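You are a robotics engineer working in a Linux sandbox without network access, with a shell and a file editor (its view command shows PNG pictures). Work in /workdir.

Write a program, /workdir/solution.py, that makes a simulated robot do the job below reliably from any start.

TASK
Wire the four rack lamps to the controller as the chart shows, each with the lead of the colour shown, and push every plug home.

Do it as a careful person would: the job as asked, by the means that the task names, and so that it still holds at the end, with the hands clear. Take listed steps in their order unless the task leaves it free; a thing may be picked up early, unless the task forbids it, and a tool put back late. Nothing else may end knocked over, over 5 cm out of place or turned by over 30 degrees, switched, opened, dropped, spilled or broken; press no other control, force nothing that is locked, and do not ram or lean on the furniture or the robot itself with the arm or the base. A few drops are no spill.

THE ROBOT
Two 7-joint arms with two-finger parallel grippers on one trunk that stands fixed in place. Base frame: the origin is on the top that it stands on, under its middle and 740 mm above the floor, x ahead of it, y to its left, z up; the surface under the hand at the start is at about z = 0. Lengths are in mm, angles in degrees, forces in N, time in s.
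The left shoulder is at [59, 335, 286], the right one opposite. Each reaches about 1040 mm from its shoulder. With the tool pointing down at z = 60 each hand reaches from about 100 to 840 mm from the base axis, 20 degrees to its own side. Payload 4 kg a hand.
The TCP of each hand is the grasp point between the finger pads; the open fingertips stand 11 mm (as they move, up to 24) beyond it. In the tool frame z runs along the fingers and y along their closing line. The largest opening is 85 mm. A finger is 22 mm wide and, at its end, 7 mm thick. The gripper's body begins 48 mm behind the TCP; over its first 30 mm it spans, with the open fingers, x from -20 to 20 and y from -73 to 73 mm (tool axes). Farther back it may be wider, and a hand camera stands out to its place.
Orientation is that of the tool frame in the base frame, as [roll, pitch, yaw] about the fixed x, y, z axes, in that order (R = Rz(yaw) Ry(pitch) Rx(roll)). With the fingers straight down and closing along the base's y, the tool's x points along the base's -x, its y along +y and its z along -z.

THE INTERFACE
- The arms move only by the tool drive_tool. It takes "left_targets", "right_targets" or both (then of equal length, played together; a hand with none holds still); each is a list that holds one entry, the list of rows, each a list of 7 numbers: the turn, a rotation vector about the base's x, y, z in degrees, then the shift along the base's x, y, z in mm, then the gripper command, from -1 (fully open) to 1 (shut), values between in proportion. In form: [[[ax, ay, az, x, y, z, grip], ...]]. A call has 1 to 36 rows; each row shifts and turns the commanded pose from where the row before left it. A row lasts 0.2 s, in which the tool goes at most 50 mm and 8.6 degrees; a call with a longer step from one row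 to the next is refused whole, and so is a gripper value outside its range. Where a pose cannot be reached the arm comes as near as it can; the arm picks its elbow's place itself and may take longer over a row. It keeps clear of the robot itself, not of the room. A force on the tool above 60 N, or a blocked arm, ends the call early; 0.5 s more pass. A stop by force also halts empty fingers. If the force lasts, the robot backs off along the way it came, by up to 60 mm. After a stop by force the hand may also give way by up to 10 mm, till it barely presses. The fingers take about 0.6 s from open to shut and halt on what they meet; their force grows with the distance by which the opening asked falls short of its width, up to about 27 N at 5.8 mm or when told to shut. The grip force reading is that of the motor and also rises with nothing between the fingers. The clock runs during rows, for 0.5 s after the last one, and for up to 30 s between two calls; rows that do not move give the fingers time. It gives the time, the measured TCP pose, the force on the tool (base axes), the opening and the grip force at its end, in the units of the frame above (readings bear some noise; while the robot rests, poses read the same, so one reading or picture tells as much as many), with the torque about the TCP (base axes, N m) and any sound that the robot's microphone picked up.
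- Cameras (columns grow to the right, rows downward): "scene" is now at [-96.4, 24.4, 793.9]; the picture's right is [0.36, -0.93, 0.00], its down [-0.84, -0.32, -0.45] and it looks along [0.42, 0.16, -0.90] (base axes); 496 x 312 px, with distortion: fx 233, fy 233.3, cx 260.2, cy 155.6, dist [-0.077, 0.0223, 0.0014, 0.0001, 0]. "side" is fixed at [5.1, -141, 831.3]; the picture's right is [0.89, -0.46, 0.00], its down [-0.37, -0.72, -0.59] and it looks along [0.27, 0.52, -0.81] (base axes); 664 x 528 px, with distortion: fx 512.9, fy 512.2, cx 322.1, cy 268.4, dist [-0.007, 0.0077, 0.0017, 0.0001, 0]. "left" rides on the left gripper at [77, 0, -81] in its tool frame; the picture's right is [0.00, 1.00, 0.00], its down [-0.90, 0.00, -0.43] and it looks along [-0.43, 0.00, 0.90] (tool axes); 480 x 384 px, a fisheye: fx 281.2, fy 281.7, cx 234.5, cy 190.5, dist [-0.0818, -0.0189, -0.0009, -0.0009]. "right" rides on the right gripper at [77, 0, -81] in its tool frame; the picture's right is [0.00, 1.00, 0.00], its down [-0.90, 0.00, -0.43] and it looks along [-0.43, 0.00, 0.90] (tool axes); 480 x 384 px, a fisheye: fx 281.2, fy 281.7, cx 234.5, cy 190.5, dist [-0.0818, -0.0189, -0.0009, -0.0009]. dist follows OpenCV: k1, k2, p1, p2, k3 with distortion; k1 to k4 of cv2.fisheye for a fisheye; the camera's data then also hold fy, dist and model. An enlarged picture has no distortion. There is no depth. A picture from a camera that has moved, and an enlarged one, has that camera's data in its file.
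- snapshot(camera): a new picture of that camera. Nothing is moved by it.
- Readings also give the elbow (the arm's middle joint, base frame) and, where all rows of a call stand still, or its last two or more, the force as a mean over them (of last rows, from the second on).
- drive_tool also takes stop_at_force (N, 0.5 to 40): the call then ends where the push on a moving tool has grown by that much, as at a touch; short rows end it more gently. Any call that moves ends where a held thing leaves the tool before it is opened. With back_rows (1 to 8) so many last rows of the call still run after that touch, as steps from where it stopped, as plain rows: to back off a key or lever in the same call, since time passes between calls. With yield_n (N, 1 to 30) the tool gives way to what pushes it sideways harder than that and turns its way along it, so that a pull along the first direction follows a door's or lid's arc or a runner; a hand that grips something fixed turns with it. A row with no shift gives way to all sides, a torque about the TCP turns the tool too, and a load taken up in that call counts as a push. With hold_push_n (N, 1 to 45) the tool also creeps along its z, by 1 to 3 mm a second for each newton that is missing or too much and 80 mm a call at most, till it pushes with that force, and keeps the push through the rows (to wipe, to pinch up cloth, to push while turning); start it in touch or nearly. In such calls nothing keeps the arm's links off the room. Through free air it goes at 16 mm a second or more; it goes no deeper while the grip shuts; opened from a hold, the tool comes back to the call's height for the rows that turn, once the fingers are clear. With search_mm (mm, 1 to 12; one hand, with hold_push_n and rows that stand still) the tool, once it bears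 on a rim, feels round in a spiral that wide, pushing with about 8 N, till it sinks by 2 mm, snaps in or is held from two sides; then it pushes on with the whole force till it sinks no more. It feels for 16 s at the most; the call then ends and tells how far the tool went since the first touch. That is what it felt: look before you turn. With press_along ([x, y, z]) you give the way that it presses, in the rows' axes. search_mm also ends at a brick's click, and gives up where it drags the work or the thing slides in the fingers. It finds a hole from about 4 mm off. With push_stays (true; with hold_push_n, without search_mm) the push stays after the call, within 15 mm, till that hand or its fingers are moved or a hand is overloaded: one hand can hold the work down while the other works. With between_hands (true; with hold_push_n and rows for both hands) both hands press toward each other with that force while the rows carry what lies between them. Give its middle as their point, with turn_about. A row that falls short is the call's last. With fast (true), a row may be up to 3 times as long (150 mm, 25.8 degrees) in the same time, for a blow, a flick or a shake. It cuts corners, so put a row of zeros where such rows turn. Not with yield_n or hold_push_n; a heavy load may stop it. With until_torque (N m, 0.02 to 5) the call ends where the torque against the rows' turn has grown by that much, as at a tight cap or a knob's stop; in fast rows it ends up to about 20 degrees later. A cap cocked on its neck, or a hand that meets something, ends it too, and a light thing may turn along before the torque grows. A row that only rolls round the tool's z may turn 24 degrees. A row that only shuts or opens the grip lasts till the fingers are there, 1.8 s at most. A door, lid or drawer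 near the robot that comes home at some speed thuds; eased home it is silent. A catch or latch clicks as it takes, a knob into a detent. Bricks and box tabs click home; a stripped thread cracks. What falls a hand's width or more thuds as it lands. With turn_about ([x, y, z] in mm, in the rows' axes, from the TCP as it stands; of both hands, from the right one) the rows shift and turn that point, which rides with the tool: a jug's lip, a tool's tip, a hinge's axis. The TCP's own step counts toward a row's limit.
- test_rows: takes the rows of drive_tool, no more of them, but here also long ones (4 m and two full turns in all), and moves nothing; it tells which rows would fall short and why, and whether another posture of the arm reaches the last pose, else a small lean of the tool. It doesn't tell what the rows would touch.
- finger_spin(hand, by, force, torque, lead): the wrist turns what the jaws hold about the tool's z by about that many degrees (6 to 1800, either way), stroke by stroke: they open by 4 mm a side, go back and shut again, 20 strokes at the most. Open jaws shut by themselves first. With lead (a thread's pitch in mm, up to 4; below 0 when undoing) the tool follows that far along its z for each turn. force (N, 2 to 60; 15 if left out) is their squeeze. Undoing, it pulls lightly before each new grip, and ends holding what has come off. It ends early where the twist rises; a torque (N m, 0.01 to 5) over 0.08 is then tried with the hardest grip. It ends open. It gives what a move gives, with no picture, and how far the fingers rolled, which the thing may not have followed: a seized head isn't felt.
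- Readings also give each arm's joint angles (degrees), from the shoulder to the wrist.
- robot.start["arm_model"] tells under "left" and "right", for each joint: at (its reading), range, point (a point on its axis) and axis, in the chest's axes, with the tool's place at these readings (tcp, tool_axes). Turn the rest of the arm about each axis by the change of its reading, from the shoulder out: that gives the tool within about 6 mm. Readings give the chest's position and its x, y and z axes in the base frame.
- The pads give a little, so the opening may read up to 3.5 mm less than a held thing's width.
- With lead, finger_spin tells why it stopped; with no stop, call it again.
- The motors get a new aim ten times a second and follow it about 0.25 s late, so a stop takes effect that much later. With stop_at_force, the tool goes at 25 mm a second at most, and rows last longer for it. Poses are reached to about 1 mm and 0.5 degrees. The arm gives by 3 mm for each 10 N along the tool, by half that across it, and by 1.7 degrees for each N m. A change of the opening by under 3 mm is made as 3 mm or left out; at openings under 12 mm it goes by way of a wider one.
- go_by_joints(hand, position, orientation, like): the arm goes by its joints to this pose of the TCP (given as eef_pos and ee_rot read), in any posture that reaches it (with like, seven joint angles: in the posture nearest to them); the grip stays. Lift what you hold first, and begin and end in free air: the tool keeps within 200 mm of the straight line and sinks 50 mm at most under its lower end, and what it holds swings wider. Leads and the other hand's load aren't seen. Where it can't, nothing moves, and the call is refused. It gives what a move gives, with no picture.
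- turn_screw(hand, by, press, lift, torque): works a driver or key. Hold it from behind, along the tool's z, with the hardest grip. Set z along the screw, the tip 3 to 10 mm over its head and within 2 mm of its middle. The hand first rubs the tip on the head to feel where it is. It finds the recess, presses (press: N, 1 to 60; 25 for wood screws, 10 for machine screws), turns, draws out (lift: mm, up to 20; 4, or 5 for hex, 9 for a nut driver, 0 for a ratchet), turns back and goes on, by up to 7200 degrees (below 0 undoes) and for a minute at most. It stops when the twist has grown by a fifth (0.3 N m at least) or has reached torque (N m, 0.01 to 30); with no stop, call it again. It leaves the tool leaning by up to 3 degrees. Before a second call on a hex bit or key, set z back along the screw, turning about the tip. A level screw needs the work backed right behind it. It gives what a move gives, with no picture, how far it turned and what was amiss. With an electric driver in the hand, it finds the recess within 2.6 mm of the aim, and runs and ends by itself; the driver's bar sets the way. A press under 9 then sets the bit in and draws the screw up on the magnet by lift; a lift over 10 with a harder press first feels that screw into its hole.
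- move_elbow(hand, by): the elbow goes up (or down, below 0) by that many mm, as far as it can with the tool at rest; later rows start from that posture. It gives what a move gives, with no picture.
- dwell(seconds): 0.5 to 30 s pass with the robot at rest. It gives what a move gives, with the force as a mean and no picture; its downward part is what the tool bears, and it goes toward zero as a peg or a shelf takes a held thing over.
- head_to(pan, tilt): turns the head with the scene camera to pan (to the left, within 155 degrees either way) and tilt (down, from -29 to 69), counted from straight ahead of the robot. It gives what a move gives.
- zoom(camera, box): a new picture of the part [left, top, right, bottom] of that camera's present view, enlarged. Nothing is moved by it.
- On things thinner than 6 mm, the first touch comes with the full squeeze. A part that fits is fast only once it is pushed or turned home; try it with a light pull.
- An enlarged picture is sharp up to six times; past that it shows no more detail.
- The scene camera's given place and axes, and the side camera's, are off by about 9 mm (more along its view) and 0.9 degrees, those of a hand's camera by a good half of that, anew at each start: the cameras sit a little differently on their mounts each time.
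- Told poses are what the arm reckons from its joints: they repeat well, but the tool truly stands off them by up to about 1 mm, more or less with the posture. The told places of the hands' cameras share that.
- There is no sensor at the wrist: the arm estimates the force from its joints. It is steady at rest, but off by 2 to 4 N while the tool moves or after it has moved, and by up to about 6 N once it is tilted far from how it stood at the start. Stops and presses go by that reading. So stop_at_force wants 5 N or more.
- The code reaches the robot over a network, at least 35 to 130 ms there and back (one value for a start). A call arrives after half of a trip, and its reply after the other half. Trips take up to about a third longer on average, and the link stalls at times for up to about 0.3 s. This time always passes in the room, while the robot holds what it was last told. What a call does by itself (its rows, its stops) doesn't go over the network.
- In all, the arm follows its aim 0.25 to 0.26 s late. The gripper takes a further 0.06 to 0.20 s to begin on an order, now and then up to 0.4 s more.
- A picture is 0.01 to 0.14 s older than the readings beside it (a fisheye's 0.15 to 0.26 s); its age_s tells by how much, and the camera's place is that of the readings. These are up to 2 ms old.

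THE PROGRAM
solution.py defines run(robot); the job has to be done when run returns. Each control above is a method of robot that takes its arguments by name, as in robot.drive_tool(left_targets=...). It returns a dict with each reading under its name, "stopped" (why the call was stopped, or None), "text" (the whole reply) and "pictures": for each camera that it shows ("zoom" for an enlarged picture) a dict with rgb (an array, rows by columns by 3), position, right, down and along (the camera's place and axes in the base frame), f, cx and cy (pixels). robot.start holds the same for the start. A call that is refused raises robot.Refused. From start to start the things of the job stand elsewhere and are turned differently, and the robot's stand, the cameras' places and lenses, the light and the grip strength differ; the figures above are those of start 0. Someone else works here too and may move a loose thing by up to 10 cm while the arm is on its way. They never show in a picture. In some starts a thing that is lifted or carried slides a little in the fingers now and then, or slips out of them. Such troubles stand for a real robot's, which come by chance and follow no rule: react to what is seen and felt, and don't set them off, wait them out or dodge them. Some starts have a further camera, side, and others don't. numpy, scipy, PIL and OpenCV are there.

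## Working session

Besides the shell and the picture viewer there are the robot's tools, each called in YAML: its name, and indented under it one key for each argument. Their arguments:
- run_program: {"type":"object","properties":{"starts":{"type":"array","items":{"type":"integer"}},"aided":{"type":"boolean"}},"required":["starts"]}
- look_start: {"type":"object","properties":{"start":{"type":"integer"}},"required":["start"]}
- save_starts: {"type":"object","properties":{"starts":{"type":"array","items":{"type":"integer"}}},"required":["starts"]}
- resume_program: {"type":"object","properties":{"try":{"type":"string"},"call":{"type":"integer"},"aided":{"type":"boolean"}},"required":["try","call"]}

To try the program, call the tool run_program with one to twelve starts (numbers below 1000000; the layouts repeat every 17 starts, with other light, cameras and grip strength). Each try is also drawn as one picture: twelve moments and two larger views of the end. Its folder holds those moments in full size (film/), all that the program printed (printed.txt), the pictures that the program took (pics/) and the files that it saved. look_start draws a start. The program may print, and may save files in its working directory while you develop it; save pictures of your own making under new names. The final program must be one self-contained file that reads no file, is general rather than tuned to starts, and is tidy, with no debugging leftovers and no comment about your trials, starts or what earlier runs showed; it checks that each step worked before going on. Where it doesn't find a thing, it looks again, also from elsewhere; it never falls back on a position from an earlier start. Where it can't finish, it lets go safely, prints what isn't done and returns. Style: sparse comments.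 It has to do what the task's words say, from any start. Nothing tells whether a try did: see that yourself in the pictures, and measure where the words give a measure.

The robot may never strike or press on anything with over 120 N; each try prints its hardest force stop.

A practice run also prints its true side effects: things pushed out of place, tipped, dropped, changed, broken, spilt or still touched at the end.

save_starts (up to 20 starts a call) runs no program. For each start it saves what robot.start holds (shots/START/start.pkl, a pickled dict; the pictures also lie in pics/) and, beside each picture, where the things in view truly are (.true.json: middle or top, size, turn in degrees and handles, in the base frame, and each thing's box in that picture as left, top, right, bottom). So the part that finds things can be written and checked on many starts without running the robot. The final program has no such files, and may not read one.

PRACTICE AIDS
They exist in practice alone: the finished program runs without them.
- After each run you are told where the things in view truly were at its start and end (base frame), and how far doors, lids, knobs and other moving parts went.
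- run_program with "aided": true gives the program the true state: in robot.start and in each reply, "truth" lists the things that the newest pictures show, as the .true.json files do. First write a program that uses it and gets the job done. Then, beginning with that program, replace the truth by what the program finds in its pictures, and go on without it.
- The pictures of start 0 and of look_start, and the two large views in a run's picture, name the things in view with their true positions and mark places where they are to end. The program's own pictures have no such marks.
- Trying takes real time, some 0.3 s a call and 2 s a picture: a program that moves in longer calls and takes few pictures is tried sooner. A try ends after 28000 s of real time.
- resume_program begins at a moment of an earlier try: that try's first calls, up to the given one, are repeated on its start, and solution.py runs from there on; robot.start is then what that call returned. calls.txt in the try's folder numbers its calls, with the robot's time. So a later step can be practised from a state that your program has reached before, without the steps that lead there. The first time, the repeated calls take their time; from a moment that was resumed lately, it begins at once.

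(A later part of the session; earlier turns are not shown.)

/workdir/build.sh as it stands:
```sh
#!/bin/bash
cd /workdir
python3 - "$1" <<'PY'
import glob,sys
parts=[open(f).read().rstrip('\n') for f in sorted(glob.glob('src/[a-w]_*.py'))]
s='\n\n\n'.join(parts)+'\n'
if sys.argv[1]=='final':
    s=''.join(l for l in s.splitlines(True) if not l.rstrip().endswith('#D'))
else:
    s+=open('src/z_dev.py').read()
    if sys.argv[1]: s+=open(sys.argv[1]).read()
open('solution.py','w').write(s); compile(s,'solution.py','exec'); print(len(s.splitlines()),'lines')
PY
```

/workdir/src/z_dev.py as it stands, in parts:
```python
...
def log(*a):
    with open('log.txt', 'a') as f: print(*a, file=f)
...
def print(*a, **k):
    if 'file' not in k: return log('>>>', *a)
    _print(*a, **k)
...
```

```bash
cd /workdir; python3 - <<'E'
import glob,re,numpy as np
from numpy import array
for f in sorted(glob.glob('runs/023_*/log.txt')):
    out=[]
    for l in open(f):
        if l.startswith(('PAIR','>>>')): out.append(l.strip()[:60].replace('PAIR ',''))
        elif l.startswith('SURVEY'):
            S=eval(re.search(r'SURVEY (\[.*?\)\]) \[array',l)[1]); P=np.array([s[1:] for s in S]); yc=min((5,55,105,305),key=lambda v:abs(v-P[2:6,1].mean()))
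            T=np.array([[421,yc+d,45] for d in (330,205,72,24,-24,-72,-205,-330)]); out.append(''.join(s[0] for s in S)+' err'+str(np.abs(P-T).max(0).round(1)))
        elif l.startswith('PLUGS'): P=eval(l[6:]); out.append('plugs %d min %.2f'%(len(P),min(p[-1] for p in P)))
        elif '!!' in l or 'REFUSED' in l: out.append('!'+l.split('!!')[-1][:50])
    print(f[9:18],' | '.join(out))
E
```

```text
start1000 0.99 0.84 (0, 1, 2, 3) | 0.99 0.31 (1, 2, 0, 3) | brrybgyg err[1.1 0.4 0.5] | plugs 8 min 0.91
start1001 0.98 0.83 (0, 1, 2, 3) | 0.99 0.29 (1, 2, 0, 3) | brrybgyg err[0.5 0.9 0.1] | plugs 8 min 0.89
start1002 0.98 0.81 (0, 1, 2, 3) | 0.98 0.28 (1, 2, 0, 3) | brrybgyg err[0.6 0.7 0. ] | plugs 8 min 0.89
start1003 0.98 0.82 (0, 1, 2, 3) | 0.99 0.28 (1, 2, 0, 3) | brrybgyg err[0.9 1.4 0.1] | 0.98 0.83 (0, 1, 2, 3) | 0.99 0.28 (1, 2, 0, 3) | brrybgyg err[1.  1.4 0. ] | 0.97 0.81 (0, 1, 2, 3) | 0.98 0.29 (1, 2, 0, 3) | brrybgyg err[1.2 1.1 0. ] | plugs 8 min 0.90
start1004 0.97 0.85 (0, 1, 2, 3) | 0.99 0.29 (1, 2, 0, 3) | brrybgyg err[0.7 1.2 0.3] | plugs 8 min 0.74
start1005 0.97 0.78 (0, 1, 2, 3) | 0.98 0.31 (1, 2, 0, 3) | brrybgyg err[0.7 0.4 0.5] | plugs 8 min 0.87
start1006 0.97 0.80 (0, 1, 2, 3) | 0.99 0.28 (1, 2, 0, 3) | brrybgyg err[1.4 0.4 0.1] | 0.96 0.80 (0, 1, 2, 3) | 0.99 0.30 (1, 2, 0, 3) | brrybgyg err[0.8 0.5 0.2] | 0.97 0.80 (0, 1, 2, 3) | 0.98 0.28 (1, 2, 0, 3) | brrybgyg err[0.9 0.5 0. ] | plugs 8 min 0.90
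start1007 0.98 0.84 (0, 1, 2, 3) | 0.97 0.29 (1, 2, 0, 3) | brrybgyg err[1.3 0.6 0.2] | plugs 8 min 0.88
start1008 0.98 0.84 (0, 1, 2, 3) | 0.99 0.29 (1, 2, 0, 3) | brrybgyg err[0.6 0.6 0. ] | 0.99 0.78 (0, 1, 2, 3) | 0.99 0.28 (1, 2, 0, 3) | brrybgyg err[0.4 0.7 0. ] | 0.98 0.82 (0, 1, 2, 3) | 0.98 0.30 (1, 2, 0, 3) | brrybgyg err[1.1 1.2 0.1] | plugs 8 min 0.91
start1009 0.98 0.85 (0, 1, 2, 3) | 0.98 0.29 (1, 2, 0, 3) | brrybgyg err[0.8 0.4 0.3] | plugs 8 min 0.89
start1010 0.99 0.82 (0, 1, 2, 3) | 0.99 0.28 (1, 2, 0, 3) | brrybgyg err[0.7 0.6 0.5] | 0.97 0.79 (0, 1, 2, 3) | 0.99 0.29 (1, 2, 0, 3) | brrybgyg err[0.5 0.7 0.2] | 0.98 0.85 (0, 1, 2, 3) | 0.98 0.27 (1, 2, 0, 3) | brrybgyg err[0.7 0.5 0.3] | plugs 8 min 0.90
start1011 0.98 0.82 (0, 1, 2, 3) | 0.98 0.29 (1, 2, 0, 3) | brrybgyg err[0.6 0.6 0.3] | plugs 8 min 0.90
```

```bash
cd /workdir && ./build.sh && cp -r src old/src_024
```

```text
2248 lines
```

run_program:
  starts: [52,53,56,64,66,55,60,63,59,67,51,58]

```text
start 52: the program ran to its end; ended at 732 s after 357 calls; force stops 0; side effects: none; picture: runs/024_start52/film.png
truly, at the start (base frame, mm): red lead middle [199.0, -299.0, 3.0]; red plug middle [244.0, -142.0, 7.0], turned -24.0 degrees; red plug middle [283.0, -159.0, 7.0], turned -24.0 degrees; yellow lead middle [320.0, 180.0, 7.0]; yellow plug middle [210.0, 61.0, 7.0], turned 146.0 degrees; yellow plug middle [245.0, 38.0, 7.0], turned 146.0 degrees; blue lead middle [392.0, -258.0, 3.0]; blue plug middle [346.0, -110.0, 7.0], turned 26.0 degrees; blue plug middle [384.0, -92.0, 7.0], turned 26.0 degrees; green lead middle [267.0, 284.0, 3.0]; green plug middle [293.0, 122.0, 7.0], turned -163.0 degrees; green plug middle [334.0, 134.0, 7.0], turned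 -163.0 degrees; wiring chart middle [619.0, -67.0, 133.0], turned -85.0 degrees; thumb nut middle [453.0, -424.0, 8.0], turned 0.0 degrees; steel roller middle [311.0, -465.0, 26.0], turned -90.0 degrees
truly, at the end (base frame, mm): red lead middle [250.0, 140.0, 18.0]; red plug middle [407.0, 210.0, 45.0], turned -90.0 degrees; red plug middle [407.0, 77.0, 45.0], turned -90.0 degrees; yellow lead middle [256.0, -90.0, 22.0]; yellow plug middle [407.0, -200.0, 45.0], turned -90.0 degrees; yellow plug middle [407.0, 29.0, 45.0], turned -90.0 degrees; blue lead middle [276.0, 164.0, 21.0]; blue plug middle [407.0, 335.0, 45.0], turned -89.0 degrees; blue plug middle [407.0, -19.0, 45.0], turned -91.0 degrees; green lead middle [259.0, -196.0, 20.0]; green plug middle [407.0, -325.0, 45.0], turned -90.0 degrees; green plug middle [408.0, -67.0, 45.0], turned -90.0 degrees; thumb nut middle [453.0, -424.0, 8.0], turned 0.0 degrees; thumb nut middle [443.0, -481.0, 8.0], turned 0.0 degrees; steel roller middle [311.0, -465.0, 26.0], turned -90.0 degrees; thumb nut middle [453.0, -538.0, 8.0], turned 0.0 degrees

start 53: the program ran to its end; ended at 758 s after 377 calls; force stops 0; side effects: none; picture: runs/024_start53/film.png
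truly, at the start (base frame, mm): red lead middle [272.0, -235.0, 3.0]; red plug middle [202.0, -87.0, 7.0], turned 18.0 degrees; red plug middle [242.0, -74.0, 7.0], turned 18.0 degrees; yellow lead middle [313.0, 265.0, 3.0]; yellow plug middle [218.0, 131.0, 7.0], turned 152.0 degrees; yellow plug middle [255.0, 111.0, 7.0], turned 152.0 degrees; blue lead middle [368.0, -190.0, 3.0]; blue plug middle [316.0, -37.0, 7.0], turned 15.0 degrees; blue plug middle [356.0, -26.0, 7.0], turned 15.0 degrees; green lead middle [448.0, 252.0, 11.0]; green plug middle [325.0, 149.0, 7.0], turned 144.0 degrees; green plug middle [359.0, 124.0, 7.0], turned 144.0 degrees; wiring chart middle [609.0, 75.0, 133.0], turned -83.0 degrees; thumb nut middle [453.0, -424.0, 8.0], turned 0.0 degrees; steel roller middle [311.0, -465.0, 26.0], turned -90.0 degrees; thumb nut middle [443.0, -481.0, 8.0], turned 0.0 degrees
truly, at the end (base frame, mm): red lead middle [275.0, 81.0, 17.0]; red plug middle [407.0, 210.0, 45.0], turned -90.0 degrees; red plug middle [407.0, 77.0, 45.0], turned -89.0 degrees; yellow lead middle [260.0, -95.0, 19.0]; yellow plug middle [407.0, 29.0, 45.0], turned 91.0 degrees; yellow plug middle [407.0, -200.0, 45.0], turned 90.0 degrees; blue lead middle [279.0, 137.0, 19.0]; blue plug middle [407.0, 335.0, 45.0], turned -90.0 degrees; blue plug middle [407.0, -19.0, 45.0], turned -89.0 degrees; green lead middle [316.0, -131.0, 40.0]; green plug middle [407.0, -324.0, 45.0], turned -93.0 degrees; green plug middle [407.0, -67.0, 45.0], turned -90.0 degrees; thumb nut middle [453.0, -424.0, 8.0], turned 0.0 degrees; thumb nut middle [443.0, -481.0, 8.0], turned 0.0 degrees; steel roller middle [311.0, -465.0, 26.0], turned -90.0 degrees; thumb nut middle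 [453.0, -538.0, 8.0], turned 0.0 degrees

start 56: the program ran to its end; ended at 1154 s after 550 calls; force stops 0; side effects: none; picture: runs/024_start56/film.png
truly, at the start (base frame, mm): red lead middle [134.0, -76.0, 3.0]; red plug middle [189.0, 79.0, 7.0], turned -27.0 degrees; red plug middle [227.0, 59.0, 7.0], turned -27.0 degrees; yellow lead middle [234.0, 313.0, 3.0]; yellow plug middle [217.0, 158.0, 7.0], turned -164.0 degrees; yellow plug middle [259.0, 146.0, 7.0], turned 176.0 degrees; blue lead middle [368.0, -208.0, 3.0]; blue plug middle [366.0, -48.0, 7.0], turned 3.0 degrees; blue plug middle [408.0, -46.0, 7.0], turned 3.0 degrees; green lead middle [256.0, 392.0, 5.0]; green plug middle [312.0, 237.0, 7.0], turned -148.0 degrees; green plug middle [349.0, 257.0, 7.0], turned -154.0 degrees; wiring chart middle [632.0, 118.0, 133.0], turned -93.0 degrees; thumb nut middle [453.0, -324.0, 8.0], turned 0.0 degrees; steel roller middle [311.0, -365.0, 26.0], turned -90.0 degrees
truly, at the end (base frame, mm): red lead middle [251.0, 247.0, 16.0]; red plug middle [408.0, 310.0, 45.0], turned -90.0 degrees; red plug middle [408.0, 177.0, 45.0], turned -90.0 degrees; yellow lead middle [260.0, 2.0, 21.0]; yellow plug middle [408.0, -100.0, 45.0], turned -90.0 degrees; yellow plug middle [408.0, 129.0, 45.0], turned -90.0 degrees; blue lead middle [302.0, 262.0, 26.0]; blue plug middle [408.0, 435.0, 45.0], turned 90.0 degrees; blue plug middle [408.0, 81.0, 45.0], turned 90.0 degrees; green lead middle [284.0, -60.0, 22.0]; green plug middle [408.0, 33.0, 45.0], turned -90.0 degrees; green plug middle [408.0, -225.0, 45.0], turned -90.0 degrees; thumb nut middle [453.0, -438.0, 8.0], turned 0.0 degrees; thumb nut middle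 [443.0, -381.0, 8.0], turned 0.0 degrees; thumb nut middle [443.0, -495.0, 8.0], turned 0.0 degrees; red roller middle [311.0, -425.0, 26.0], turned -90.0 degrees

start 64: the program ran to its end; ended at 1020 s after 469 calls; force stops 0; side effects: none; picture: runs/024_start64/film.png
truly, at the start (base frame, mm): red lead middle [260.0, -180.0, 4.0]; red plug middle [183.0, -35.0, 7.0], turned 20.0 degrees; red plug middle [222.0, -20.0, 7.0], turned 20.0 degrees; yellow lead middle [225.0, 215.0, 3.0]; yellow plug middle [210.0, 51.0, 7.0], turned -178.0 degrees; yellow plug middle [252.0, 53.0, 7.0], turned -178.0 degrees; blue lead middle [296.0, -262.0, 5.0]; blue plug middle [346.0, -108.0, 7.0], turned -26.0 degrees; blue plug middle [383.0, -122.0, 7.0], turned -21.0 degrees; green lead middle [392.0, 177.0, 3.0]; green plug middle [343.0, 28.0, 7.0], turned 155.0 degrees; green plug middle [381.0, 11.0, 7.0], turned 155.0 degrees; wiring chart middle [604.0, -87.0, 133.0], turned -91.0 degrees; thumb nut middle [453.0, -424.0, 8.0], turned 0.0 degrees; thumb nut middle [443.0, -481.0, 8.0], turned 0.0 degrees; steel roller middle [311.0, -465.0, 26.0], turned -90.0 degrees
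truly, at the end (base frame, mm): red lead middle [249.0, 144.0, 20.0]; red plug middle [407.0, 210.0, 45.0], turned -90.0 degrees; red plug middle [407.0, 77.0, 45.0], turned -90.0 degrees; yellow lead middle [312.0, -59.0, 25.0]; yellow plug middle [407.0, -200.0, 45.0], turned 90.0 degrees; yellow plug middle [407.0, 29.0, 45.0], turned -90.0 degrees; blue lead middle [273.0, 154.0, 22.0]; blue plug middle [407.0, 334.0, 45.0], turned -88.0 degrees; blue plug middle [407.0, -19.0, 45.0], turned -91.0 degrees; green lead middle [347.0, -154.0, 20.0]; green plug middle [407.0, -325.0, 45.0], turned -90.0 degrees; green plug middle [408.0, -67.0, 45.0], turned -90.0 degrees; thumb nut middle [453.0, -424.0, 8.0], turned 0.0 degrees; thumb nut middle [443.0, -481.0, 8.0], turned 0.0 degrees; steel roller middle [311.0, -465.0, 26.0], turned -90.0 degrees; thumb nut middle [453.0, -538.0, 8.0], turned 0.0 degrees

start 66: the program ran to its end; ended at 1080 s after 512 calls; force stops 0; side effects: none; picture: runs/024_start66/film.png
truly, at the start (base frame, mm): red lead middle [188.0, -237.0, 3.0]; red plug middle [232.0, -79.0, 7.0], turned -23.0 degrees; red plug middle [271.0, -96.0, 7.0], turned -23.0 degrees; yellow lead middle [305.0, 185.0, 3.0]; yellow plug middle [209.0, 51.0, 7.0], turned 152.0 degrees; yellow plug middle [246.0, 31.0, 7.0], turned 152.0 degrees; blue lead middle [366.0, -310.0, 3.0]; blue plug middle [362.0, -153.0, 7.0], turned 7.0 degrees; blue plug middle [404.0, -148.0, 7.0], turned 7.0 degrees; green lead middle [379.0, 299.0, 4.0]; green plug middle [347.0, 144.0, 7.0], turned 166.0 degrees; green plug middle [388.0, 134.0, 7.0], turned 166.0 degrees; wiring chart middle [613.0, 48.0, 133.0], turned -84.0 degrees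; thumb nut middle [453.0, -424.0, 8.0], turned 0.0 degrees; thumb nut middle [443.0, -481.0, 8.0], turned 0.0 degrees; steel roller middle [311.0, -465.0, 26.0], turned -90.0 degrees
truly, at the end (base frame, mm): red lead middle [251.0, 152.0, 16.0]; red plug middle [407.0, 210.0, 45.0], turned -90.0 degrees; red plug middle [408.0, 77.0, 45.0], turned -90.0 degrees; yellow lead middle [294.0, -89.0, 32.0]; yellow plug middle [407.0, 29.0, 45.0], turned 90.0 degrees; yellow plug middle [408.0, -200.0, 45.0], turned 90.0 degrees; blue lead middle [280.0, 165.0, 23.0]; blue plug middle [408.0, 335.0, 45.0], turned -90.0 degrees; blue plug middle [408.0, -19.0, 45.0], turned -90.0 degrees; green lead middle [285.0, -179.0, 31.0]; green plug middle [408.0, -325.0, 45.0], turned 90.0 degrees; green plug middle [407.0, -67.0, 45.0], turned 90.0 degrees; thumb nut middle [453.0, -424.0, 8.0], turned 0.0 degrees; thumb nut middle [443.0, -481.0, 8.0], turned 0.0 degrees; steel roller middle [311.0, -465.0, 26.0], turned -90.0 degrees; thumb nut middle [453.0, -538.0, 8.0], turned 0.0 degrees

start 55: the program ran to its end; ended at 932 s after 438 calls; force stops 0; side effects: none; picture: runs/024_start55/film.png
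truly, at the start (base frame, mm): red lead middle [140.0, -95.0, 3.0]; red plug middle [179.0, 65.0, 7.0], turned -21.0 degrees; red plug middle [219.0, 50.0, 7.0], turned -21.0 degrees; yellow lead middle [261.0, 356.0, 3.0]; yellow plug middle [238.0, 194.0, 7.0], turned 179.0 degrees; yellow plug middle [280.0, 194.0, 7.0], turned 179.0 degrees; blue lead middle [348.0, -208.0, 3.0]; blue plug middle [370.0, -49.0, 7.0], turned -7.0 degrees; blue plug middle [411.0, -54.0, 7.0], turned -7.0 degrees; green lead middle [337.0, 344.0, 3.0]; green plug middle [330.0, 180.0, 7.0], turned -175.0 degrees; green plug middle [372.0, 184.0, 7.0], turned -175.0 degrees; wiring chart middle [603.0, 95.0, 133.0], turned -90.0 degrees; thumb nut middle [453.0, -324.0, 8.0], turned 0.0 degrees
truly, at the end (base frame, mm): red lead middle [250.0, 247.0, 17.0]; red plug middle [407.0, 310.0, 45.0], turned -90.0 degrees; red plug middle [407.0, 177.0, 45.0], turned -91.0 degrees; yellow lead middle [257.0, 16.0, 19.0]; yellow plug middle [407.0, -100.0, 45.0], turned -90.0 degrees; yellow plug middle [408.0, 129.0, 45.0], turned -90.0 degrees; blue lead middle [276.0, 259.0, 21.0]; blue plug middle [407.0, 435.0, 45.0], turned -89.0 degrees; blue plug middle [407.0, 81.0, 45.0], turned -91.0 degrees; green lead middle [260.0, -97.0, 19.0]; green plug middle [407.0, -225.0, 45.0], turned -90.0 degrees; green plug middle [407.0, 33.0, 45.0], turned -90.0 degrees; thumb nut middle [453.0, -438.0, 8.0], turned 0.0 degrees; thumb nut middle [443.0, -381.0, 8.0], turned 0.0 degrees; thumb nut middle [443.0, -495.0, 8.0], turned 0.0 degrees; red roller middle [311.0, -425.0, 26.0], turned -90.0 degrees

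start 60: the program ran to its end; ended at 2146 s after 829 calls; force stops 0; side effects: none; picture: runs/024_start60/film.png
truly, at the start (base frame, mm): red lead middle [235.0, -202.0, 4.0]; red plug middle [227.0, -38.0, 7.0], turned -4.0 degrees; red plug middle [265.0, -41.0, 7.0], turned -8.0 degrees; yellow lead middle [301.0, 235.0, 3.0]; yellow plug middle [227.0, 99.0, 7.0], turned 142.0 degrees; yellow plug middle [260.0, 73.0, 7.0], turned 142.0 degrees; blue lead middle [271.0, -183.0, 5.0]; blue plug middle [321.0, -30.0, 7.0], turned -20.0 degrees; blue plug middle [359.0, -42.0, 7.0], turned -23.0 degrees; green lead middle [395.0, 213.0, 3.0]; green plug middle [351.0, 68.0, 7.0], turned 149.0 degrees; green plug middle [388.0, 46.0, 7.0], turned 149.0 degrees; wiring chart middle [630.0, -82.0, 133.0], turned -89.0 degrees; thumb nut middle [453.0, -424.0, 8.0], turned 0.0 degrees
truly, at the end (base frame, mm): red lead middle [271.0, 137.0, 24.0]; red plug middle [407.0, 77.0, 45.0], turned -90.0 degrees; red plug middle [408.0, 210.0, 45.0], turned -90.0 degrees; yellow lead middle [278.0, -71.0, 20.0]; yellow plug middle [408.0, -200.0, 45.0], turned 90.0 degrees; yellow plug middle [408.0, 29.0, 45.0], turned 90.0 degrees; blue lead middle [282.0, 163.0, 25.0]; blue plug middle [408.0, 335.0, 45.0], turned -90.0 degrees; blue plug middle [408.0, -19.0, 45.0], turned -90.0 degrees; green lead middle [277.0, -191.0, 19.0]; green plug middle [408.0, -67.0, 45.0], turned -90.0 degrees; green plug middle [408.0, -325.0, 45.0], turned -90.0 degrees; thumb nut middle [453.0, -424.0, 8.0], turned 0.0 degrees; thumb nut middle [443.0, -481.0, 8.0], turned 0.0 degrees; steel roller middle [311.0, -465.0, 26.0], turned -90.0 degrees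; thumb nut middle [453.0, -538.0, 8.0], turned 0.0 degrees

start 63: the program ran to its end; ended at 846 s after 401 calls; force stops 0; side effects: none; picture: runs/024_start63/film.png
truly, at the start (base frame, mm): red lead middle [171.0, -229.0, 3.0]; red plug middle [200.0, -68.0, 7.0], turned -18.0 degrees; red plug middle [240.0, -80.0, 7.0], turned -18.0 degrees; yellow lead middle [198.0, 260.0, 4.0]; yellow plug middle [207.0, 96.0, 8.0], turned -2.0 degrees; yellow plug middle [241.0, 109.0, 7.0], turned 23.0 degrees; blue lead middle [307.0, -220.0, 3.0]; blue plug middle [367.0, -67.0, 7.0], turned -29.0 degrees; blue plug middle [404.0, -88.0, 7.0], turned -28.0 degrees; green lead middle [288.0, 250.0, 3.0]; green plug middle [326.0, 89.0, 7.0], turned -167.0 degrees; green plug middle [361.0, 106.0, 7.0], turned -157.0 degrees; thumb nut middle [453.0, -424.0, 8.0], turned 0.0 degrees; wiring chart middle [611.0, 6.0, 133.0], turned -88.0 degrees; thumb nut middle [443.0, -481.0, 8.0], turned 0.0 degrees; steel roller middle [311.0, -465.0, 26.0], turned -90.0 degrees
truly, at the end (base frame, mm): red lead middle [250.0, 147.0, 17.0]; red plug middle [407.0, 210.0, 45.0], turned -90.0 degrees; red plug middle [407.0, 77.0, 45.0], turned -90.0 degrees; yellow lead middle [267.0, -85.0, 28.0]; yellow plug middle [407.0, 29.0, 45.0], turned 90.0 degrees; yellow plug middle [408.0, -200.0, 45.0], turned 90.0 degrees; blue lead middle [274.0, 156.0, 22.0]; blue plug middle [407.0, 334.0, 45.0], turned -88.0 degrees; blue plug middle [407.0, -18.0, 45.0], turned -91.0 degrees; green lead middle [260.0, -195.0, 19.0]; green plug middle [407.0, -325.0, 45.0], turned -90.0 degrees; green plug middle [408.0, -67.0, 45.0], turned -90.0 degrees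; thumb nut middle [453.0, -424.0, 8.0], turned 0.0 degrees; thumb nut middle [443.0, -481.0, 8.0], turned 0.0 degrees; steel roller middle [311.0, -465.0, 26.0], turned -90.0 degrees; thumb nut middle [453.0, -538.0, 8.0], turned 0.0 degrees

start 59: the program ran to its end; ended at 1287 s after 522 calls; force stops 0; side effects: none; picture: runs/024_start59/film.png
truly, at the start (base frame, mm): red lead middle [258.0, -263.0, 4.0]; red plug middle [231.0, -110.0, 7.0], turned -5.0 degrees; red plug middle [269.0, -92.0, 7.0], turned 5.0 degrees; yellow lead middle [273.0, 172.0, 4.0]; yellow plug middle [184.0, 27.0, 7.0], turned 155.0 degrees; yellow plug middle [229.0, 21.0, 7.0], turned 151.0 degrees; blue lead middle [295.0, -295.0, 5.0]; blue plug middle [331.0, -134.0, 7.0], turned -22.0 degrees; blue plug middle [370.0, -150.0, 7.0], turned -15.0 degrees; green lead middle [271.0, 209.0, 5.0]; green plug middle [280.0, 39.0, 7.0], turned -175.0 degrees; green plug middle [320.0, 59.0, 7.0], turned -176.0 degrees; wiring chart middle [640.0, -23.0, 133.0], turned -88.0 degrees; thumb nut middle [453.0, -424.0, 8.0], turned 0.0 degrees
truly, at the end (base frame, mm): red lead middle [267.0, 156.0, 23.0]; red plug middle [407.0, 77.0, 45.0], turned -91.0 degrees; red plug middle [407.0, 210.0, 45.0], turned -89.0 degrees; yellow lead middle [258.0, -80.0, 19.0]; yellow plug middle [407.0, -200.0, 45.0], turned -90.0 degrees; yellow plug middle [408.0, 29.0, 45.0], turned -90.0 degrees; blue lead middle [276.0, 151.0, 17.0]; blue plug middle [407.0, 335.0, 45.0], turned -89.0 degrees; blue plug middle [407.0, -19.0, 45.0], turned -90.0 degrees; green lead middle [275.0, -203.0, 22.0]; green plug middle [408.0, -67.0, 45.0], turned -90.0 degrees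; green plug middle [407.0, -325.0, 46.0], turned -90.0 degrees; thumb nut middle [453.0, -424.0, 8.0], turned 0.0 degrees; thumb nut middle [443.0, -481.0, 8.0], turned 0.0 degrees; steel roller middle [311.0, -465.0, 26.0], turned -90.0 degrees; thumb nut middle [453.0, -538.0, 8.0], turned 0.0 degrees

start 67: the program ran to its end; ended at 1172 s after 528 calls; force stops 0; side effects: none; picture: runs/024_start67/film.png
truly, at the start (base frame, mm): red lead middle [340.0, -186.0, 5.0]; red plug middle [226.0, -68.0, 7.0], turned 33.0 degrees; red plug middle [260.0, -43.0, 7.0], turned 37.0 degrees; yellow lead middle [290.0, 223.0, 4.0]; yellow plug middle [227.0, 71.0, 7.0], turned 167.0 degrees; yellow plug middle [263.0, 62.0, 7.0], turned 167.0 degrees; blue lead middle [349.0, -250.0, 4.0]; blue plug middle [322.0, -82.0, 7.0], turned 3.0 degrees; blue plug middle [392.0, -93.0, 7.0], turned -4.0 degrees; green lead middle [331.0, 300.0, 4.0]; green plug middle [366.0, 139.0, 7.0], turned -168.0 degrees; green plug middle [400.0, 153.0, 7.0], turned -162.0 degrees; wiring chart middle [630.0, 59.0, 133.0], turned -90.0 degrees; thumb nut middle [453.0, -424.0, 8.0], turned 0.0 degrees; steel roller middle [311.0, -465.0, 26.0], turned -90.0 degrees; thumb nut middle [443.0, -481.0, 8.0], turned 0.0 degrees
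truly, at the end (base frame, mm): red lead middle [258.0, 113.0, 15.0]; red plug middle [407.0, 209.0, 45.0], turned -88.0 degrees; red plug middle [407.0, 77.0, 45.0], turned -90.0 degrees; yellow lead middle [256.0, -86.0, 21.0]; yellow plug middle [407.0, -200.0, 45.0], turned -90.0 degrees; yellow plug middle [407.0, 29.0, 45.0], turned -90.0 degrees; blue lead middle [308.0, 157.0, 28.0]; blue plug middle [407.0, -18.0, 45.0], turned 89.0 degrees; blue plug middle [407.0, 335.0, 45.0], turned 90.0 degrees; green lead middle [274.0, -200.0, 26.0]; green plug middle [407.0, -325.0, 45.0], turned 90.0 degrees; green plug middle [407.0, -67.0, 45.0], turned 90.0 degrees; thumb nut middle [453.0, -424.0, 8.0], turned 0.0 degrees; thumb nut middle [443.0, -481.0, 8.0], turned 0.0 degrees; steel roller middle [311.0, -465.0, 26.0], turned -90.0 degrees; thumb nut middle [453.0, -538.0, 8.0], turned 0.0 degrees

start 51: the program ran to its end; ended at 874 s after 410 calls; force stops 0; side effects: none; picture: runs/024_start51/film.png
truly, at the start (base frame, mm): red lead middle [162.0, 11.0, 3.0]; red plug middle [236.0, 157.0, 7.0], turned -35.0 degrees; red plug middle [271.0, 133.0, 7.0], turned -35.0 degrees; yellow lead middle [285.0, 470.0, 3.0]; yellow plug middle [226.0, 316.0, 7.0], turned 168.0 degrees; yellow plug middle [267.0, 308.0, 7.0], turned 167.0 degrees; blue lead middle [379.0, 116.0, 3.0]; blue plug middle [328.0, 272.0, 7.0], turned 11.0 degrees; blue plug middle [369.0, 280.0, 7.0], turned 11.0 degrees; green lead middle [352.0, 582.0, 4.0]; green plug middle [305.0, 423.0, 7.0], turned 174.0 degrees; green plug middle [345.0, 420.0, 7.0], turned 176.0 degrees; thumb nut middle [453.0, -124.0, 8.0], turned 0.0 degrees; wiring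 chart middle [619.0, 375.0, 133.0], turned -88.0 degrees; thumb nut middle [443.0, -181.0, 8.0], turned 0.0 degrees; steel roller middle [311.0, -165.0, 26.0], turned -90.0 degrees
truly, at the end (base frame, mm): red lead middle [250.0, 444.0, 17.0]; red plug middle [407.0, 510.0, 45.0], turned -90.0 degrees; red plug middle [407.0, 377.0, 45.0], turned -90.0 degrees; yellow lead middle [290.0, 242.0, 22.0]; yellow plug middle [407.0, 329.0, 45.0], turned -90.0 degrees; yellow plug middle [407.0, 101.0, 45.0], turned -92.0 degrees; blue lead middle [282.0, 430.0, 23.0]; blue plug middle [407.0, 635.0, 45.0], turned -89.0 degrees; blue plug middle [407.0, 281.0, 45.0], turned -90.0 degrees; green lead middle [277.0, 104.0, 22.0]; green plug middle [407.0, 233.0, 45.0], turned -90.0 degrees; green plug middle [407.0, -25.0, 45.0], turned -90.0 degrees; leaflet middle [643.0, -535.0, 133.0], turned -90.0 degrees; thumb nut middle [443.0, -295.0, 8.0], turned 0.0 degrees; steel roller middle [311.0, -285.0, 26.0], turned -90.0 degrees; thumb nut middle [453.0, -238.0, 8.0], turned 0.0 degrees

start 58: the program ran to its end; ended at 835 s after 402 calls; force stops 0; side effects: none; picture: runs/024_start58/film.png
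truly, at the start (base frame, mm): red lead middle [215.0, -288.0, 3.0]; red plug middle [215.0, -123.0, 7.0], turned -8.0 degrees; red plug middle [257.0, -129.0, 7.0], turned -8.0 degrees; yellow lead middle [228.0, 294.0, 4.0]; yellow plug middle [205.0, 128.0, 7.0], turned -179.0 degrees; yellow plug middle [250.0, 134.0, 7.0], turned 176.0 degrees; blue lead middle [358.0, -219.0, 3.0]; blue plug middle [348.0, -56.0, 7.0], turned -4.0 degrees; blue plug middle [390.0, -59.0, 7.0], turned -4.0 degrees; green lead middle [298.0, 217.0, 3.0]; green plug middle [330.0, 57.0, 7.0], turned -166.0 degrees; green plug middle [371.0, 69.0, 7.0], turned -159.0 degrees; wiring chart middle [634.0, 91.0, 133.0], turned -88.0 degrees; thumb nut middle [453.0, -424.0, 8.0], turned 0.0 degrees
truly, at the end (base frame, mm): red lead middle [250.0, 149.0, 16.0]; red plug middle [407.0, 210.0, 45.0], turned -90.0 degrees; red plug middle [407.0, 77.0, 45.0], turned -90.0 degrees; yellow lead middle [258.0, -86.0, 18.0]; yellow plug middle [407.0, -200.0, 45.0], turned -90.0 degrees; yellow plug middle [407.0, 29.0, 45.0], turned -90.0 degrees; blue lead middle [276.0, 157.0, 21.0]; blue plug middle [407.0, 335.0, 45.0], turned -90.0 degrees; blue plug middle [407.0, -19.0, 45.0], turned -90.0 degrees; green lead middle [260.0, -197.0, 20.0]; green plug middle [407.0, -325.0, 45.0], turned -90.0 degrees; green plug middle [407.0, -67.0, 46.0], turned -90.0 degrees; thumb nut middle [453.0, -424.0, 8.0], turned 0.0 degrees; thumb nut middle [443.0, -481.0, 8.0], turned 0.0 degrees; steel roller middle [311.0, -465.0, 26.0], turned -90.0 degrees; thumb nut middle [453.0, -538.0, 8.0], turned 0.0 degrees
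```

```bash
cd /workdir && cat build.sh && cat sm.sh && ./sm.sh 024_start{52,53,56,64,66,55,60,63,59,67,51,58} 2>&1 | cut -c1-220 | head -150
```

```text
#!/bin/bash
cd /workdir
python3 - "$1" <<'PY'
import glob,sys
parts=[open(f).read().rstrip('\n') for f in sorted(glob.glob('src/[a-w]_*.py'))]
s='\n\n\n'.join(parts)+'\n'
if sys.argv[1]=='final':
    s=''.join(l for l in s.splitlines(True) if not l.rstrip().endswith('#D'))
else:
    s+=open('src/z_dev.py').read()
    if sys.argv[1]: s+=open(sys.argv[1]).read()
open('solution.py','w').write(s); compile(s,'solution.py','exec'); print(len(s.splitlines()),'lines')
PY
#!/bin/bash
# compact summary
for r in "$@"; do echo "=== $r"; python3 - $r <<'P'
import sys,re
out=[];last=None
for l in open(f'/workdir/runs/{sys.argv[1]}/log.txt'):
    l=l.strip()
    m=re.search(r't=(\d+)',l)
    if m: t=m[1]
    if l.startswith('LEAD'): out.append('\n%s %s:'%(t,l[5:])) if l.endswith(' 1') else out.append(' |'); last=None
    elif l.startswith('PLAN'): last=re.sub(r' from the left','',l).split(' cost')[0].split(' ',2)[2]
    elif l.startswith('grip gap'): out.append(' %s g%s'%(last or 'regrip',l.split()[2])); last=None
    elif l.startswith('>>>'): out.append(' [%s]'%l[4:].replace('Setback: ','')[:48])
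    elif 'heard: pop' in l: out.append(' POP')
    elif 'heard: thud' in l: out.append(' THUD')
    elif 'REFUSED' in l: out.append(' REFUSED')
    elif l.startswith('check'):
        v=l.split('[')[1].split(); out.append(' c%.1f'%float(v[0]))
s=''.join(out); s=re.sub(r'(( \|)?( \[[^]]*\]))\1{2,}',lambda m:m[1]+'*%d'%(len(m[0])//len(m[1])),s); print(s[:2500])
P
done
=== 024_start52

66 red 1: lamp 2 left g15.1 c0.5
127 red 1: port 1 right g14.8 c0.9
179 blue 1: lamp 1 left g15.1 c0.9
245 blue 1: port 3 left g14.8 c1.4
290 yellow 1: hoist left g2.4 | port 2 right g14.8 c0.5
433 yellow 1: lamp 3 right g14.8 c0.9
479 green 1: hoist left g3.6 | lamp 4 right g15.1 c0.6
628 green 1: port 4 right g15.6 c1.2 c0.4 c0.6 c1.2 c1.0 c0.8 c1.0 c0.0 c0.3
=== 024_start53

79 red 1: lamp 2 left g15.2 c0.5
142 red 1: port 1 right g15.2 c1.5
188 blue 1: lamp 1 left g15.2 c0.3
253 blue 1: port 3 left g15.9 c1.2
305 yellow 1: hoist left g1.9 | lamp 3 right g14.8 c0.9
441 yellow 1: port 2 left g15.2 c1.2
509 green 1: lamp 4 right g14.8 c0.2
579 green 1: move right g3.7 | move right g15.2 | port 4 right g15.2 c0.7 c-0.3 c0.2 c1.3 c1.0 c1.0 c1.1 c1.0 c0.7
=== 024_start56

94 red 1: lamp 2 left g14.8 c0.5
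156 red 1: port 1 right g15.2 c1.2
202 blue 1: hoist right g3.2 | lamp 1 left g14.0 [the blue plug lies on its side.] | port 3 left g14.4 [the blue plug lies on its side.] | hand right g8.1 regrip g15.2 c0.1
490 blue 1: port 3 right g15.2 c1.4
535 green 1: hoist left g3.2 | move left g2.9 | lamp 4 left g14.8 c1.0
725 green 1: port 4 left g15.2 c1.3
774 yellow 1: hoist left g3.6 | lamp 3 right g15.2 c0.7
902 yellow 1: move right g3.2 [the lead caught on something.] | port 2 right g14.8 c0.7 c0.8 regrip g15.2 c0.6 c1.2 regrip g15.2 c1.0 c-0.3 regrip g15.2 c1.4 c1.2 regrip g15.2 c1.2 c1.2 regrip g14.8 c1.4 c1.2 regrip g15.
=== 024_start64

68 blue 1: lamp 1 left g15.0 c2.8
136 blue 1: port 3 right g15.0 c1.6
180 red 1: hoist left g3.7 | lamp 2 left g15.0 c-0.5
311 red 1: move right g15.3 | move right g15.0 | port 1 right g15.3 c1.8
438 yellow 1: hoist right g3.7 | lamp 3 left g13.9 [the yellow plug lies on its side.] | port 2 right g13.9 [the yellow plug lies on its side.] | hand left g8.2 regrip g15.3 c1.5
681 yellow 1: lamp 3 left g15.3 c0.8
739 green 1: hoist right g3.7 | lamp 4 right g15.0 c0.5
881 green 1: move left g3.1 | port 4 right g15.3 c1.2 c0.3 c0.2 c0.8 c0.5 c1.2 c1.5 c0.1 c3.9
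=== 024_start66

60 red 1: lamp 2 left g14.8 c0.3
119 red 1: port 1 right g15.3 c1.0
167 blue 1: hoist right g3.2 | lamp 1 left g15.3 c0.3
308 blue 1: port 3 left g14.8 c0.9
355 green 1: hoist left g3.6 | [the green lead is not where it was.] | port 4 right g15.3 c0.9
496 green 1: lamp 4 right g14.0 [the green plug lies on its side.] | hand left g8.0 regrip g15.3 c0.9
662 yellow 1: hoist right g2.8 [the lead caught on something.] | hoist left g3.2 | lamp 3 right g14.8 c-0.4
870 yellow 1: port 2 right g15.5 c0.9 c0.6 regrip g15.3 c0.5 c-0.2 regrip g15.3 c0.3 c1.4 regrip g15.3 c0.8 c0.9 regrip g15.3 c1.3 c1.3 regrip g15.3 c1.0 c0.8 regrip g14.8 c0.7 c0.1 regrip g14.8 c0.2 c0.3 regrip g15.3 c0
=== 024_start55

83 red 1: lamp 2 left g14.8 c0.6
143 red 1: port 1 right g15.2 c1.2
191 blue 1: lamp 1 left g15.6 c0.6
256 blue 1: move right g3.5 | port 3 right g14.8 c1.4
338 yellow 1: hoist left g3.1 | move right g3.1 | lamp 3 right g15.2 c0.1
522 yellow 1: move right g3.1 | port 2 right g15.2 c1.0
603 green 1: hoist left g3.1 | move left g2.7 | lamp 4 left g15.2 c0.8
800 green 1: move left g3.1 | port 4 left g14.8 c1.3 c1.4 c0.3 c1.2 c0.9 c0.8 c0.3 c0.6 c0.4
=== 024_start60

72 blue 1: lamp 1 left g14.9 c0.7
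140 blue 1: move left g3.5 | port 3 left g14.9 c0.9
227 red 1: hoist right g3.2 | move right g3.5 | lamp 2 left g15.1 c0.6
394 red 1: port 1 right g14.0 [the red plug lies on its side.] | [the left hand finds no way.]*4 | roll right g2.7 | regrip g15.1 POP c0.9 c0.0 c0.5
1142 red 1: hoist right g3.2 | lamp 2 right g15.1 c1.6
1288 red 1: port 1 right g15.1 c1.4
1343 yellow 1: hoist right g3.2 | lamp 3 left g15.1 c0.5
1508 yellow 1: port 2 left g15.1 c0.5
1558 green 1: hoist right g3.2 | REFUSED REFUSED lamp 4 right g15.7 c0.6
1722 green 1: [the green lead is not where it was.] | [the green lead is not where it was.] | [the green lead cannot be taken anywhere.] | [the green lead is not where it was.] | [the green lead is not where it was.] | [
1902 green 1: lamp 4 right g15.1 c0.5
1945 green 1: port 4 left g15.1 c1.3 c0.4 regrip g15.1 c0.6 c0.6 regrip g15.1 c0.6 c1.3 regrip g15.1 c1.1 c0.6 regrip g15.1 c0.8 c0.5 regrip g15.1 c1.0 c1.1 regrip g15.1 c1.3 c1.5 regrip g15.1 c1.6 c0.2 regrip g15.1 c0.4
=== 024_start63

61 red 1: lamp 2 left g14.7 c0.6
121 red 1: port 1 right g14.7 c1.1
167 blue 1: lamp 1 left g15.6 c0.3
236 blue 1: port 3 left g15.6 c1.3
288 yellow 1: hoist left g3.5 | lamp 3 right g14.1 [the yellow plug lies on its side.] | port 2 right g15.2 c0.8
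443 yellow 1: lamp 3 right g14.1 [the yellow plug lies on its side.] | hand left g7.9 regrip g15.2 c0.4
590 green 1: hoist left g3.3 | lamp 4 right g15.2 c0.5
740 green 1: port 4 left g15.6 c1.4 c1.4 c0.6 c1.5 c0.3 c0.6 c0.6 c0.4 c0.0
=== 024_start59

79 blue 1: lamp 1 left g15.2 c0.3
147 blue 1: port 3 left g15.2 c1.1
199 red 1: [the left hand finds no way.] | [the left hand finds no way.] | hoist left g3.2 | move right g8.0 | lamp 2 right g14.0 [the red plug lies on its side.] | port 1 left g14.8 [the red plug does not go into port 1
725 red 1: lamp 2 right g15.6 c1.9
784 yellow 1: hoist right g3.6 | lamp 3 right g15.2 c0.0
908 yellow 1: port 2 right g15.6 c1.0
964 green 1: hoist right g3.6 | lamp 4 right g14.0 [the green plug lies on its side.] | port 4 right g14.4 [the green plug lies on its side.] | hand left g8.0 regrip g15.2 c1.4
1201 green 1: lamp 4 right g15.2 c0.9 c1.0 c0.1 c1.7 c1.2 c0.9 c1.3 c0.8 c0.8
=== 024_start67

60 red 1: lamp 2 left g15.2 c0.5
120 red 1: move right g8.0 [the fingers did not close on what they should.] | move right g3.2 THUD | port 1 left g15.2 c0.8
226 blue 1: hoist right g3.5 | lamp 1 left g14.0 [the blue plug lies on its side.] | hand left g12.0 [the blue plug lies flat after all.] | port 3 right g15.2 c0.9
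426 blue 1: [no grasp of the blue lead stands up to a close l] | lamp 1 left g16.0 c0.6
548 yellow 1: hoist left g3.5 | lamp 3 left g15.2 c0.3
700 yellow 1: port 2 right g14.8 c0.5
746 green 1: [the green lead is not where it was.] | [the green lead is not where it was.] | move right g3.5 | hoist right g3.2 | lamp 4 right g14.0 [the green plug lies on its side.] | port 4 left g14.0 [the green plug 
1077 green 1: lamp 4 right g16.5 c-0.3 c-0.6 c0.4 c1.3 c1.0 c0.9 c0.3 c-0.2 c-0.3
=== 024_start51

102 red 1: lamp 2 left g15.1 c0.5
167 red 1: port 1 left g15.1 c1.6
221 blue 1: lamp 1 left g15.1 c0.8
284 blue 1: port 3 left g15.1 c0.8
325 yellow 1: hoist left g3.1 | port 2 left g16.1 c0.1
487 yellow 1: lamp 3 right g16.4 c0.7
548 green 1: hoist left g0.0 [the fingers did not close on what they should.] | hoist left g3.1 | move left g12.0 | lamp 4 right g14.8 c0.6
771 green 1: port 4 right g15.6 c1.8 c0.8 c0.4 c2.5 c2.0 c0.4 c0.6 c0.2 c0.5
=== 024_start58

77 red 1: lamp 2 left g15.6 c1.2
143 red 1: port 1 right g15.2 c1.3
191 blue 1: lamp 1 left g14.8 c0.1
253 blue 1: port 3 right g15.2 c1.3
296 yellow 1: hoist left g3.1 | lamp 3 right g14.0 [the yellow plug lies on its side.] | port 2 right g14.0 [the yellow plug lies on its side.] | hand left g8.2 regrip g15.2 c0.9
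563 yellow 1: port 2 left g15.2 c0.7
621 green 1: hoist left g3.1 | lamp 4 right g15.2 c0.9
751 green 1: port 4 right g15.2 c2.1 c0.6 c0.7 c2.2 c1.0 c1.1 c1.4 c1.0 c0.5
```

```bash
cd /workdir && ls runs/024_start67 | head -30 && grep -n -B25 -A10 'heard: thud' runs/024_start67/log.txt | cut -c1-220
```

```text
calls.txt
film
film.png
log.txt
p003.pkl
p005.pkl
p007.pkl
p009.pkl
p011.pkl
p014.pkl
p016.pkl
p018.pkl
p020.pkl
p024.pkl
p026.pkl
p028.pkl
p030.pkl
p032.pkl
p035.pkl
p037.pkl
p039.pkl
p041.pkl
p045.pkl
p046.pkl
p047.pkl
p048.pkl
p049.pkl
p050.pkl
p051.pkl
p052.pkl
119-      #89 dr r t=138 [281.7, 24.5, 24.5] [180, 0, -14] F [-1.2, -0.2, 1.4] g 20.0 q [56, 40, -2, 112, 2, 29, -74] 
120->>> Setback: the fingers did not close on what they should.
121-      #90 dr r t=140 [281.8, 24.5, 190.7] [180, 0, -14] F [-2.6, -1.4, -1.3] g 20.0 q [56, 22, -3, 102, 1, 56, -72] 
122-      #91 dr r t=144 [461.2, -429.8, 390.4] [-180, 0, -60] F [-2.0, -0.1, 0.0] g 20.0 q [6, 14, 28, 76, -7, 91, -39] 
123-      #92 zoom scene (312, 496) 849
124-      #93 zoom scene (312, 496) 848
125-      #94 zoom scene (312, 496) 735
126-      #95 zoom scene (312, 496) 733
127-PLUGS [('r', 244, 32, 168, 0.75), ('y', 230, 68, -104, 0.94), ('y', 266, 61, -104, 0.81), ('b', 373, -1, 8, 0.93), ('b', 396, -85, -16, 0.92), ('g', 369, 138, -80, 0.95), ('g', 404, 153, -72, 0.94)]
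128-LEAD red 2
129-PLAN red move right cost 14.0 2.0 behind 62 held [ 0.  0. 21.] open 20 [305.  19.  24. -20.   0. 180.] [166.  26.   5. 160.   0.   0.]
130-  route right [] False [190] 0.6
131-      #96 dr r t=153 [306.1, 18.7, 89.8] [180, 0, -20] F [-3.0, -0.2, 1.7] g 20.0 q [54, 32, 0, 108, 0, 40, -74] 
132-      #97 zoom right (480, 480) 706
133-  locate yellow [ 264.7   63.8    9.1 -101.6   -1.8   -1.7] 0.22 0.31
134-PLAN red move right cost 9.0 2.0 behind 62 held [ 0.  0. 21.] open 20 [305.  19.  24. -20.   0. 180.] [166.  26.   5. 160.   0.   0.]
135-      #98 dr r t=155 [306.4, 19.2, 57.0] [180, 0, -20] F [-2.3, 0.3, 2.4] g 20.0 q [54, 36, 0, 109, 0, 35, -74] 
136-      #99 dr r t=156 [304.9, 19.2, 56.0] [-180, 0, -20] F [-0.7, 0.3, 1.9] g 20.0 q [55, 36, 0, 109, 0, 34, -75] 
137-      #100 dr r t=158 [305.2, 19.3, 24.6] [180, 0, -20] F [-0.7, -0.2, 2.0] g 20.0 q [55, 40, 0, 110, 0, 30, -74] 
138-      #101 dr r t=160 [305.2, 19.3, 24.5] [-180, 0, -20] F [-0.7, -0.3, 1.9] g 3.2 q [55, 40, 0, 110, 0, 30, -74] 
139-  grip gap 3.2 39.1 [-0.4 -0.   0.3]
140-      #102 dr r t=160 [304.8, 18.8, 42.5] [180, 0, -20] F [-1.2, 1.4, -0.3] g 3.2 q [55, 38, 0, 110, 0, 32, -74] 
141-      #103 dr r t=166 [225.3, 5.0, 80.7] [180, 0, -20] F [-1.9, 2.0, -0.7] g 3.2 q [64, 29, 1, 118, -1, 33, -83] 
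142-      #104 dr r t=169 [224.9, 5.3, 25.7] [-180, 0, -20] F [-0.8, 1.9, 0.6] g 3.2 q [64, 36, 0, 120, -1, 23, -82] 
143-      #105 dr r t=170 [224.9, 5.3, 25.6] [-180, 0, -20] F [-1.9, 2.1, -0.5] g 44.5 q [65, 36, 1, 121, -1, 23, -83] 
144:      #106 dr r t=172 [224.5, 4.2, 189.4] [-180, 0, -20] F [-0.8, 0.8, -1.0] g 44.5 q [65, 17, 2, 110, 0, 53, -83] !! ['heard: thud']
145-      #107 dr r t=176 [459.7, -430.9, 389.5] [-180, 0, -60] F [-0.9, -0.6, 0.2] g 44.5 q [12, 14, 36, 77, -8, 91, -37] 
146-      #108 zoom scene (312, 496) 849
147-      #109 zoom scene (312, 496) 848
148-      #110 zoom scene (312, 496) 735
149-      #111 zoom scene (312, 496) 733
150-PLUGS [('r', 188, 92, 144, 0.85), ('y', 266, 62, -104, 0.95), ('y', 231, 69, -104, 0.82), ('b', 337, -60, -24, 0.84), ('b', 346, -42, -8, 0.82), ('g', 369, 138, -80, 0.94), ('g', 404, 153, -72, 0.94)]
151-LEAD red 3
152-PLAN red port 1 from the left left cost 7.0 0.5 behind 0 held [-0.  0. 21.] open 31 [191.  90.  28. -36.  12. 180.] 
153-  route left [] False [190] 4.6
154-      #112 dr l t=184 [196.1, 86.2, 92.3] [180, 12, -36] F [-1.5, -2.6, 1.3] g 30.8 q [45, 26, -14, 124, 2, 42, -24] 
```

```bash
cd /workdir && cat runs/024_start60/printed.txt | cut -c1-200 | head -60; wc -l src/*.py
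```

```text
   226 src/a_base.py
   370 src/b_arm.py
   149 src/c_rack.py
   297 src/d_plugs.py
   234 src/e_survey.py
   136 src/f_grasp.py
   397 src/g_plan.py
   388 src/h_job.py
    41 src/z_dev.py
  2238 total
```

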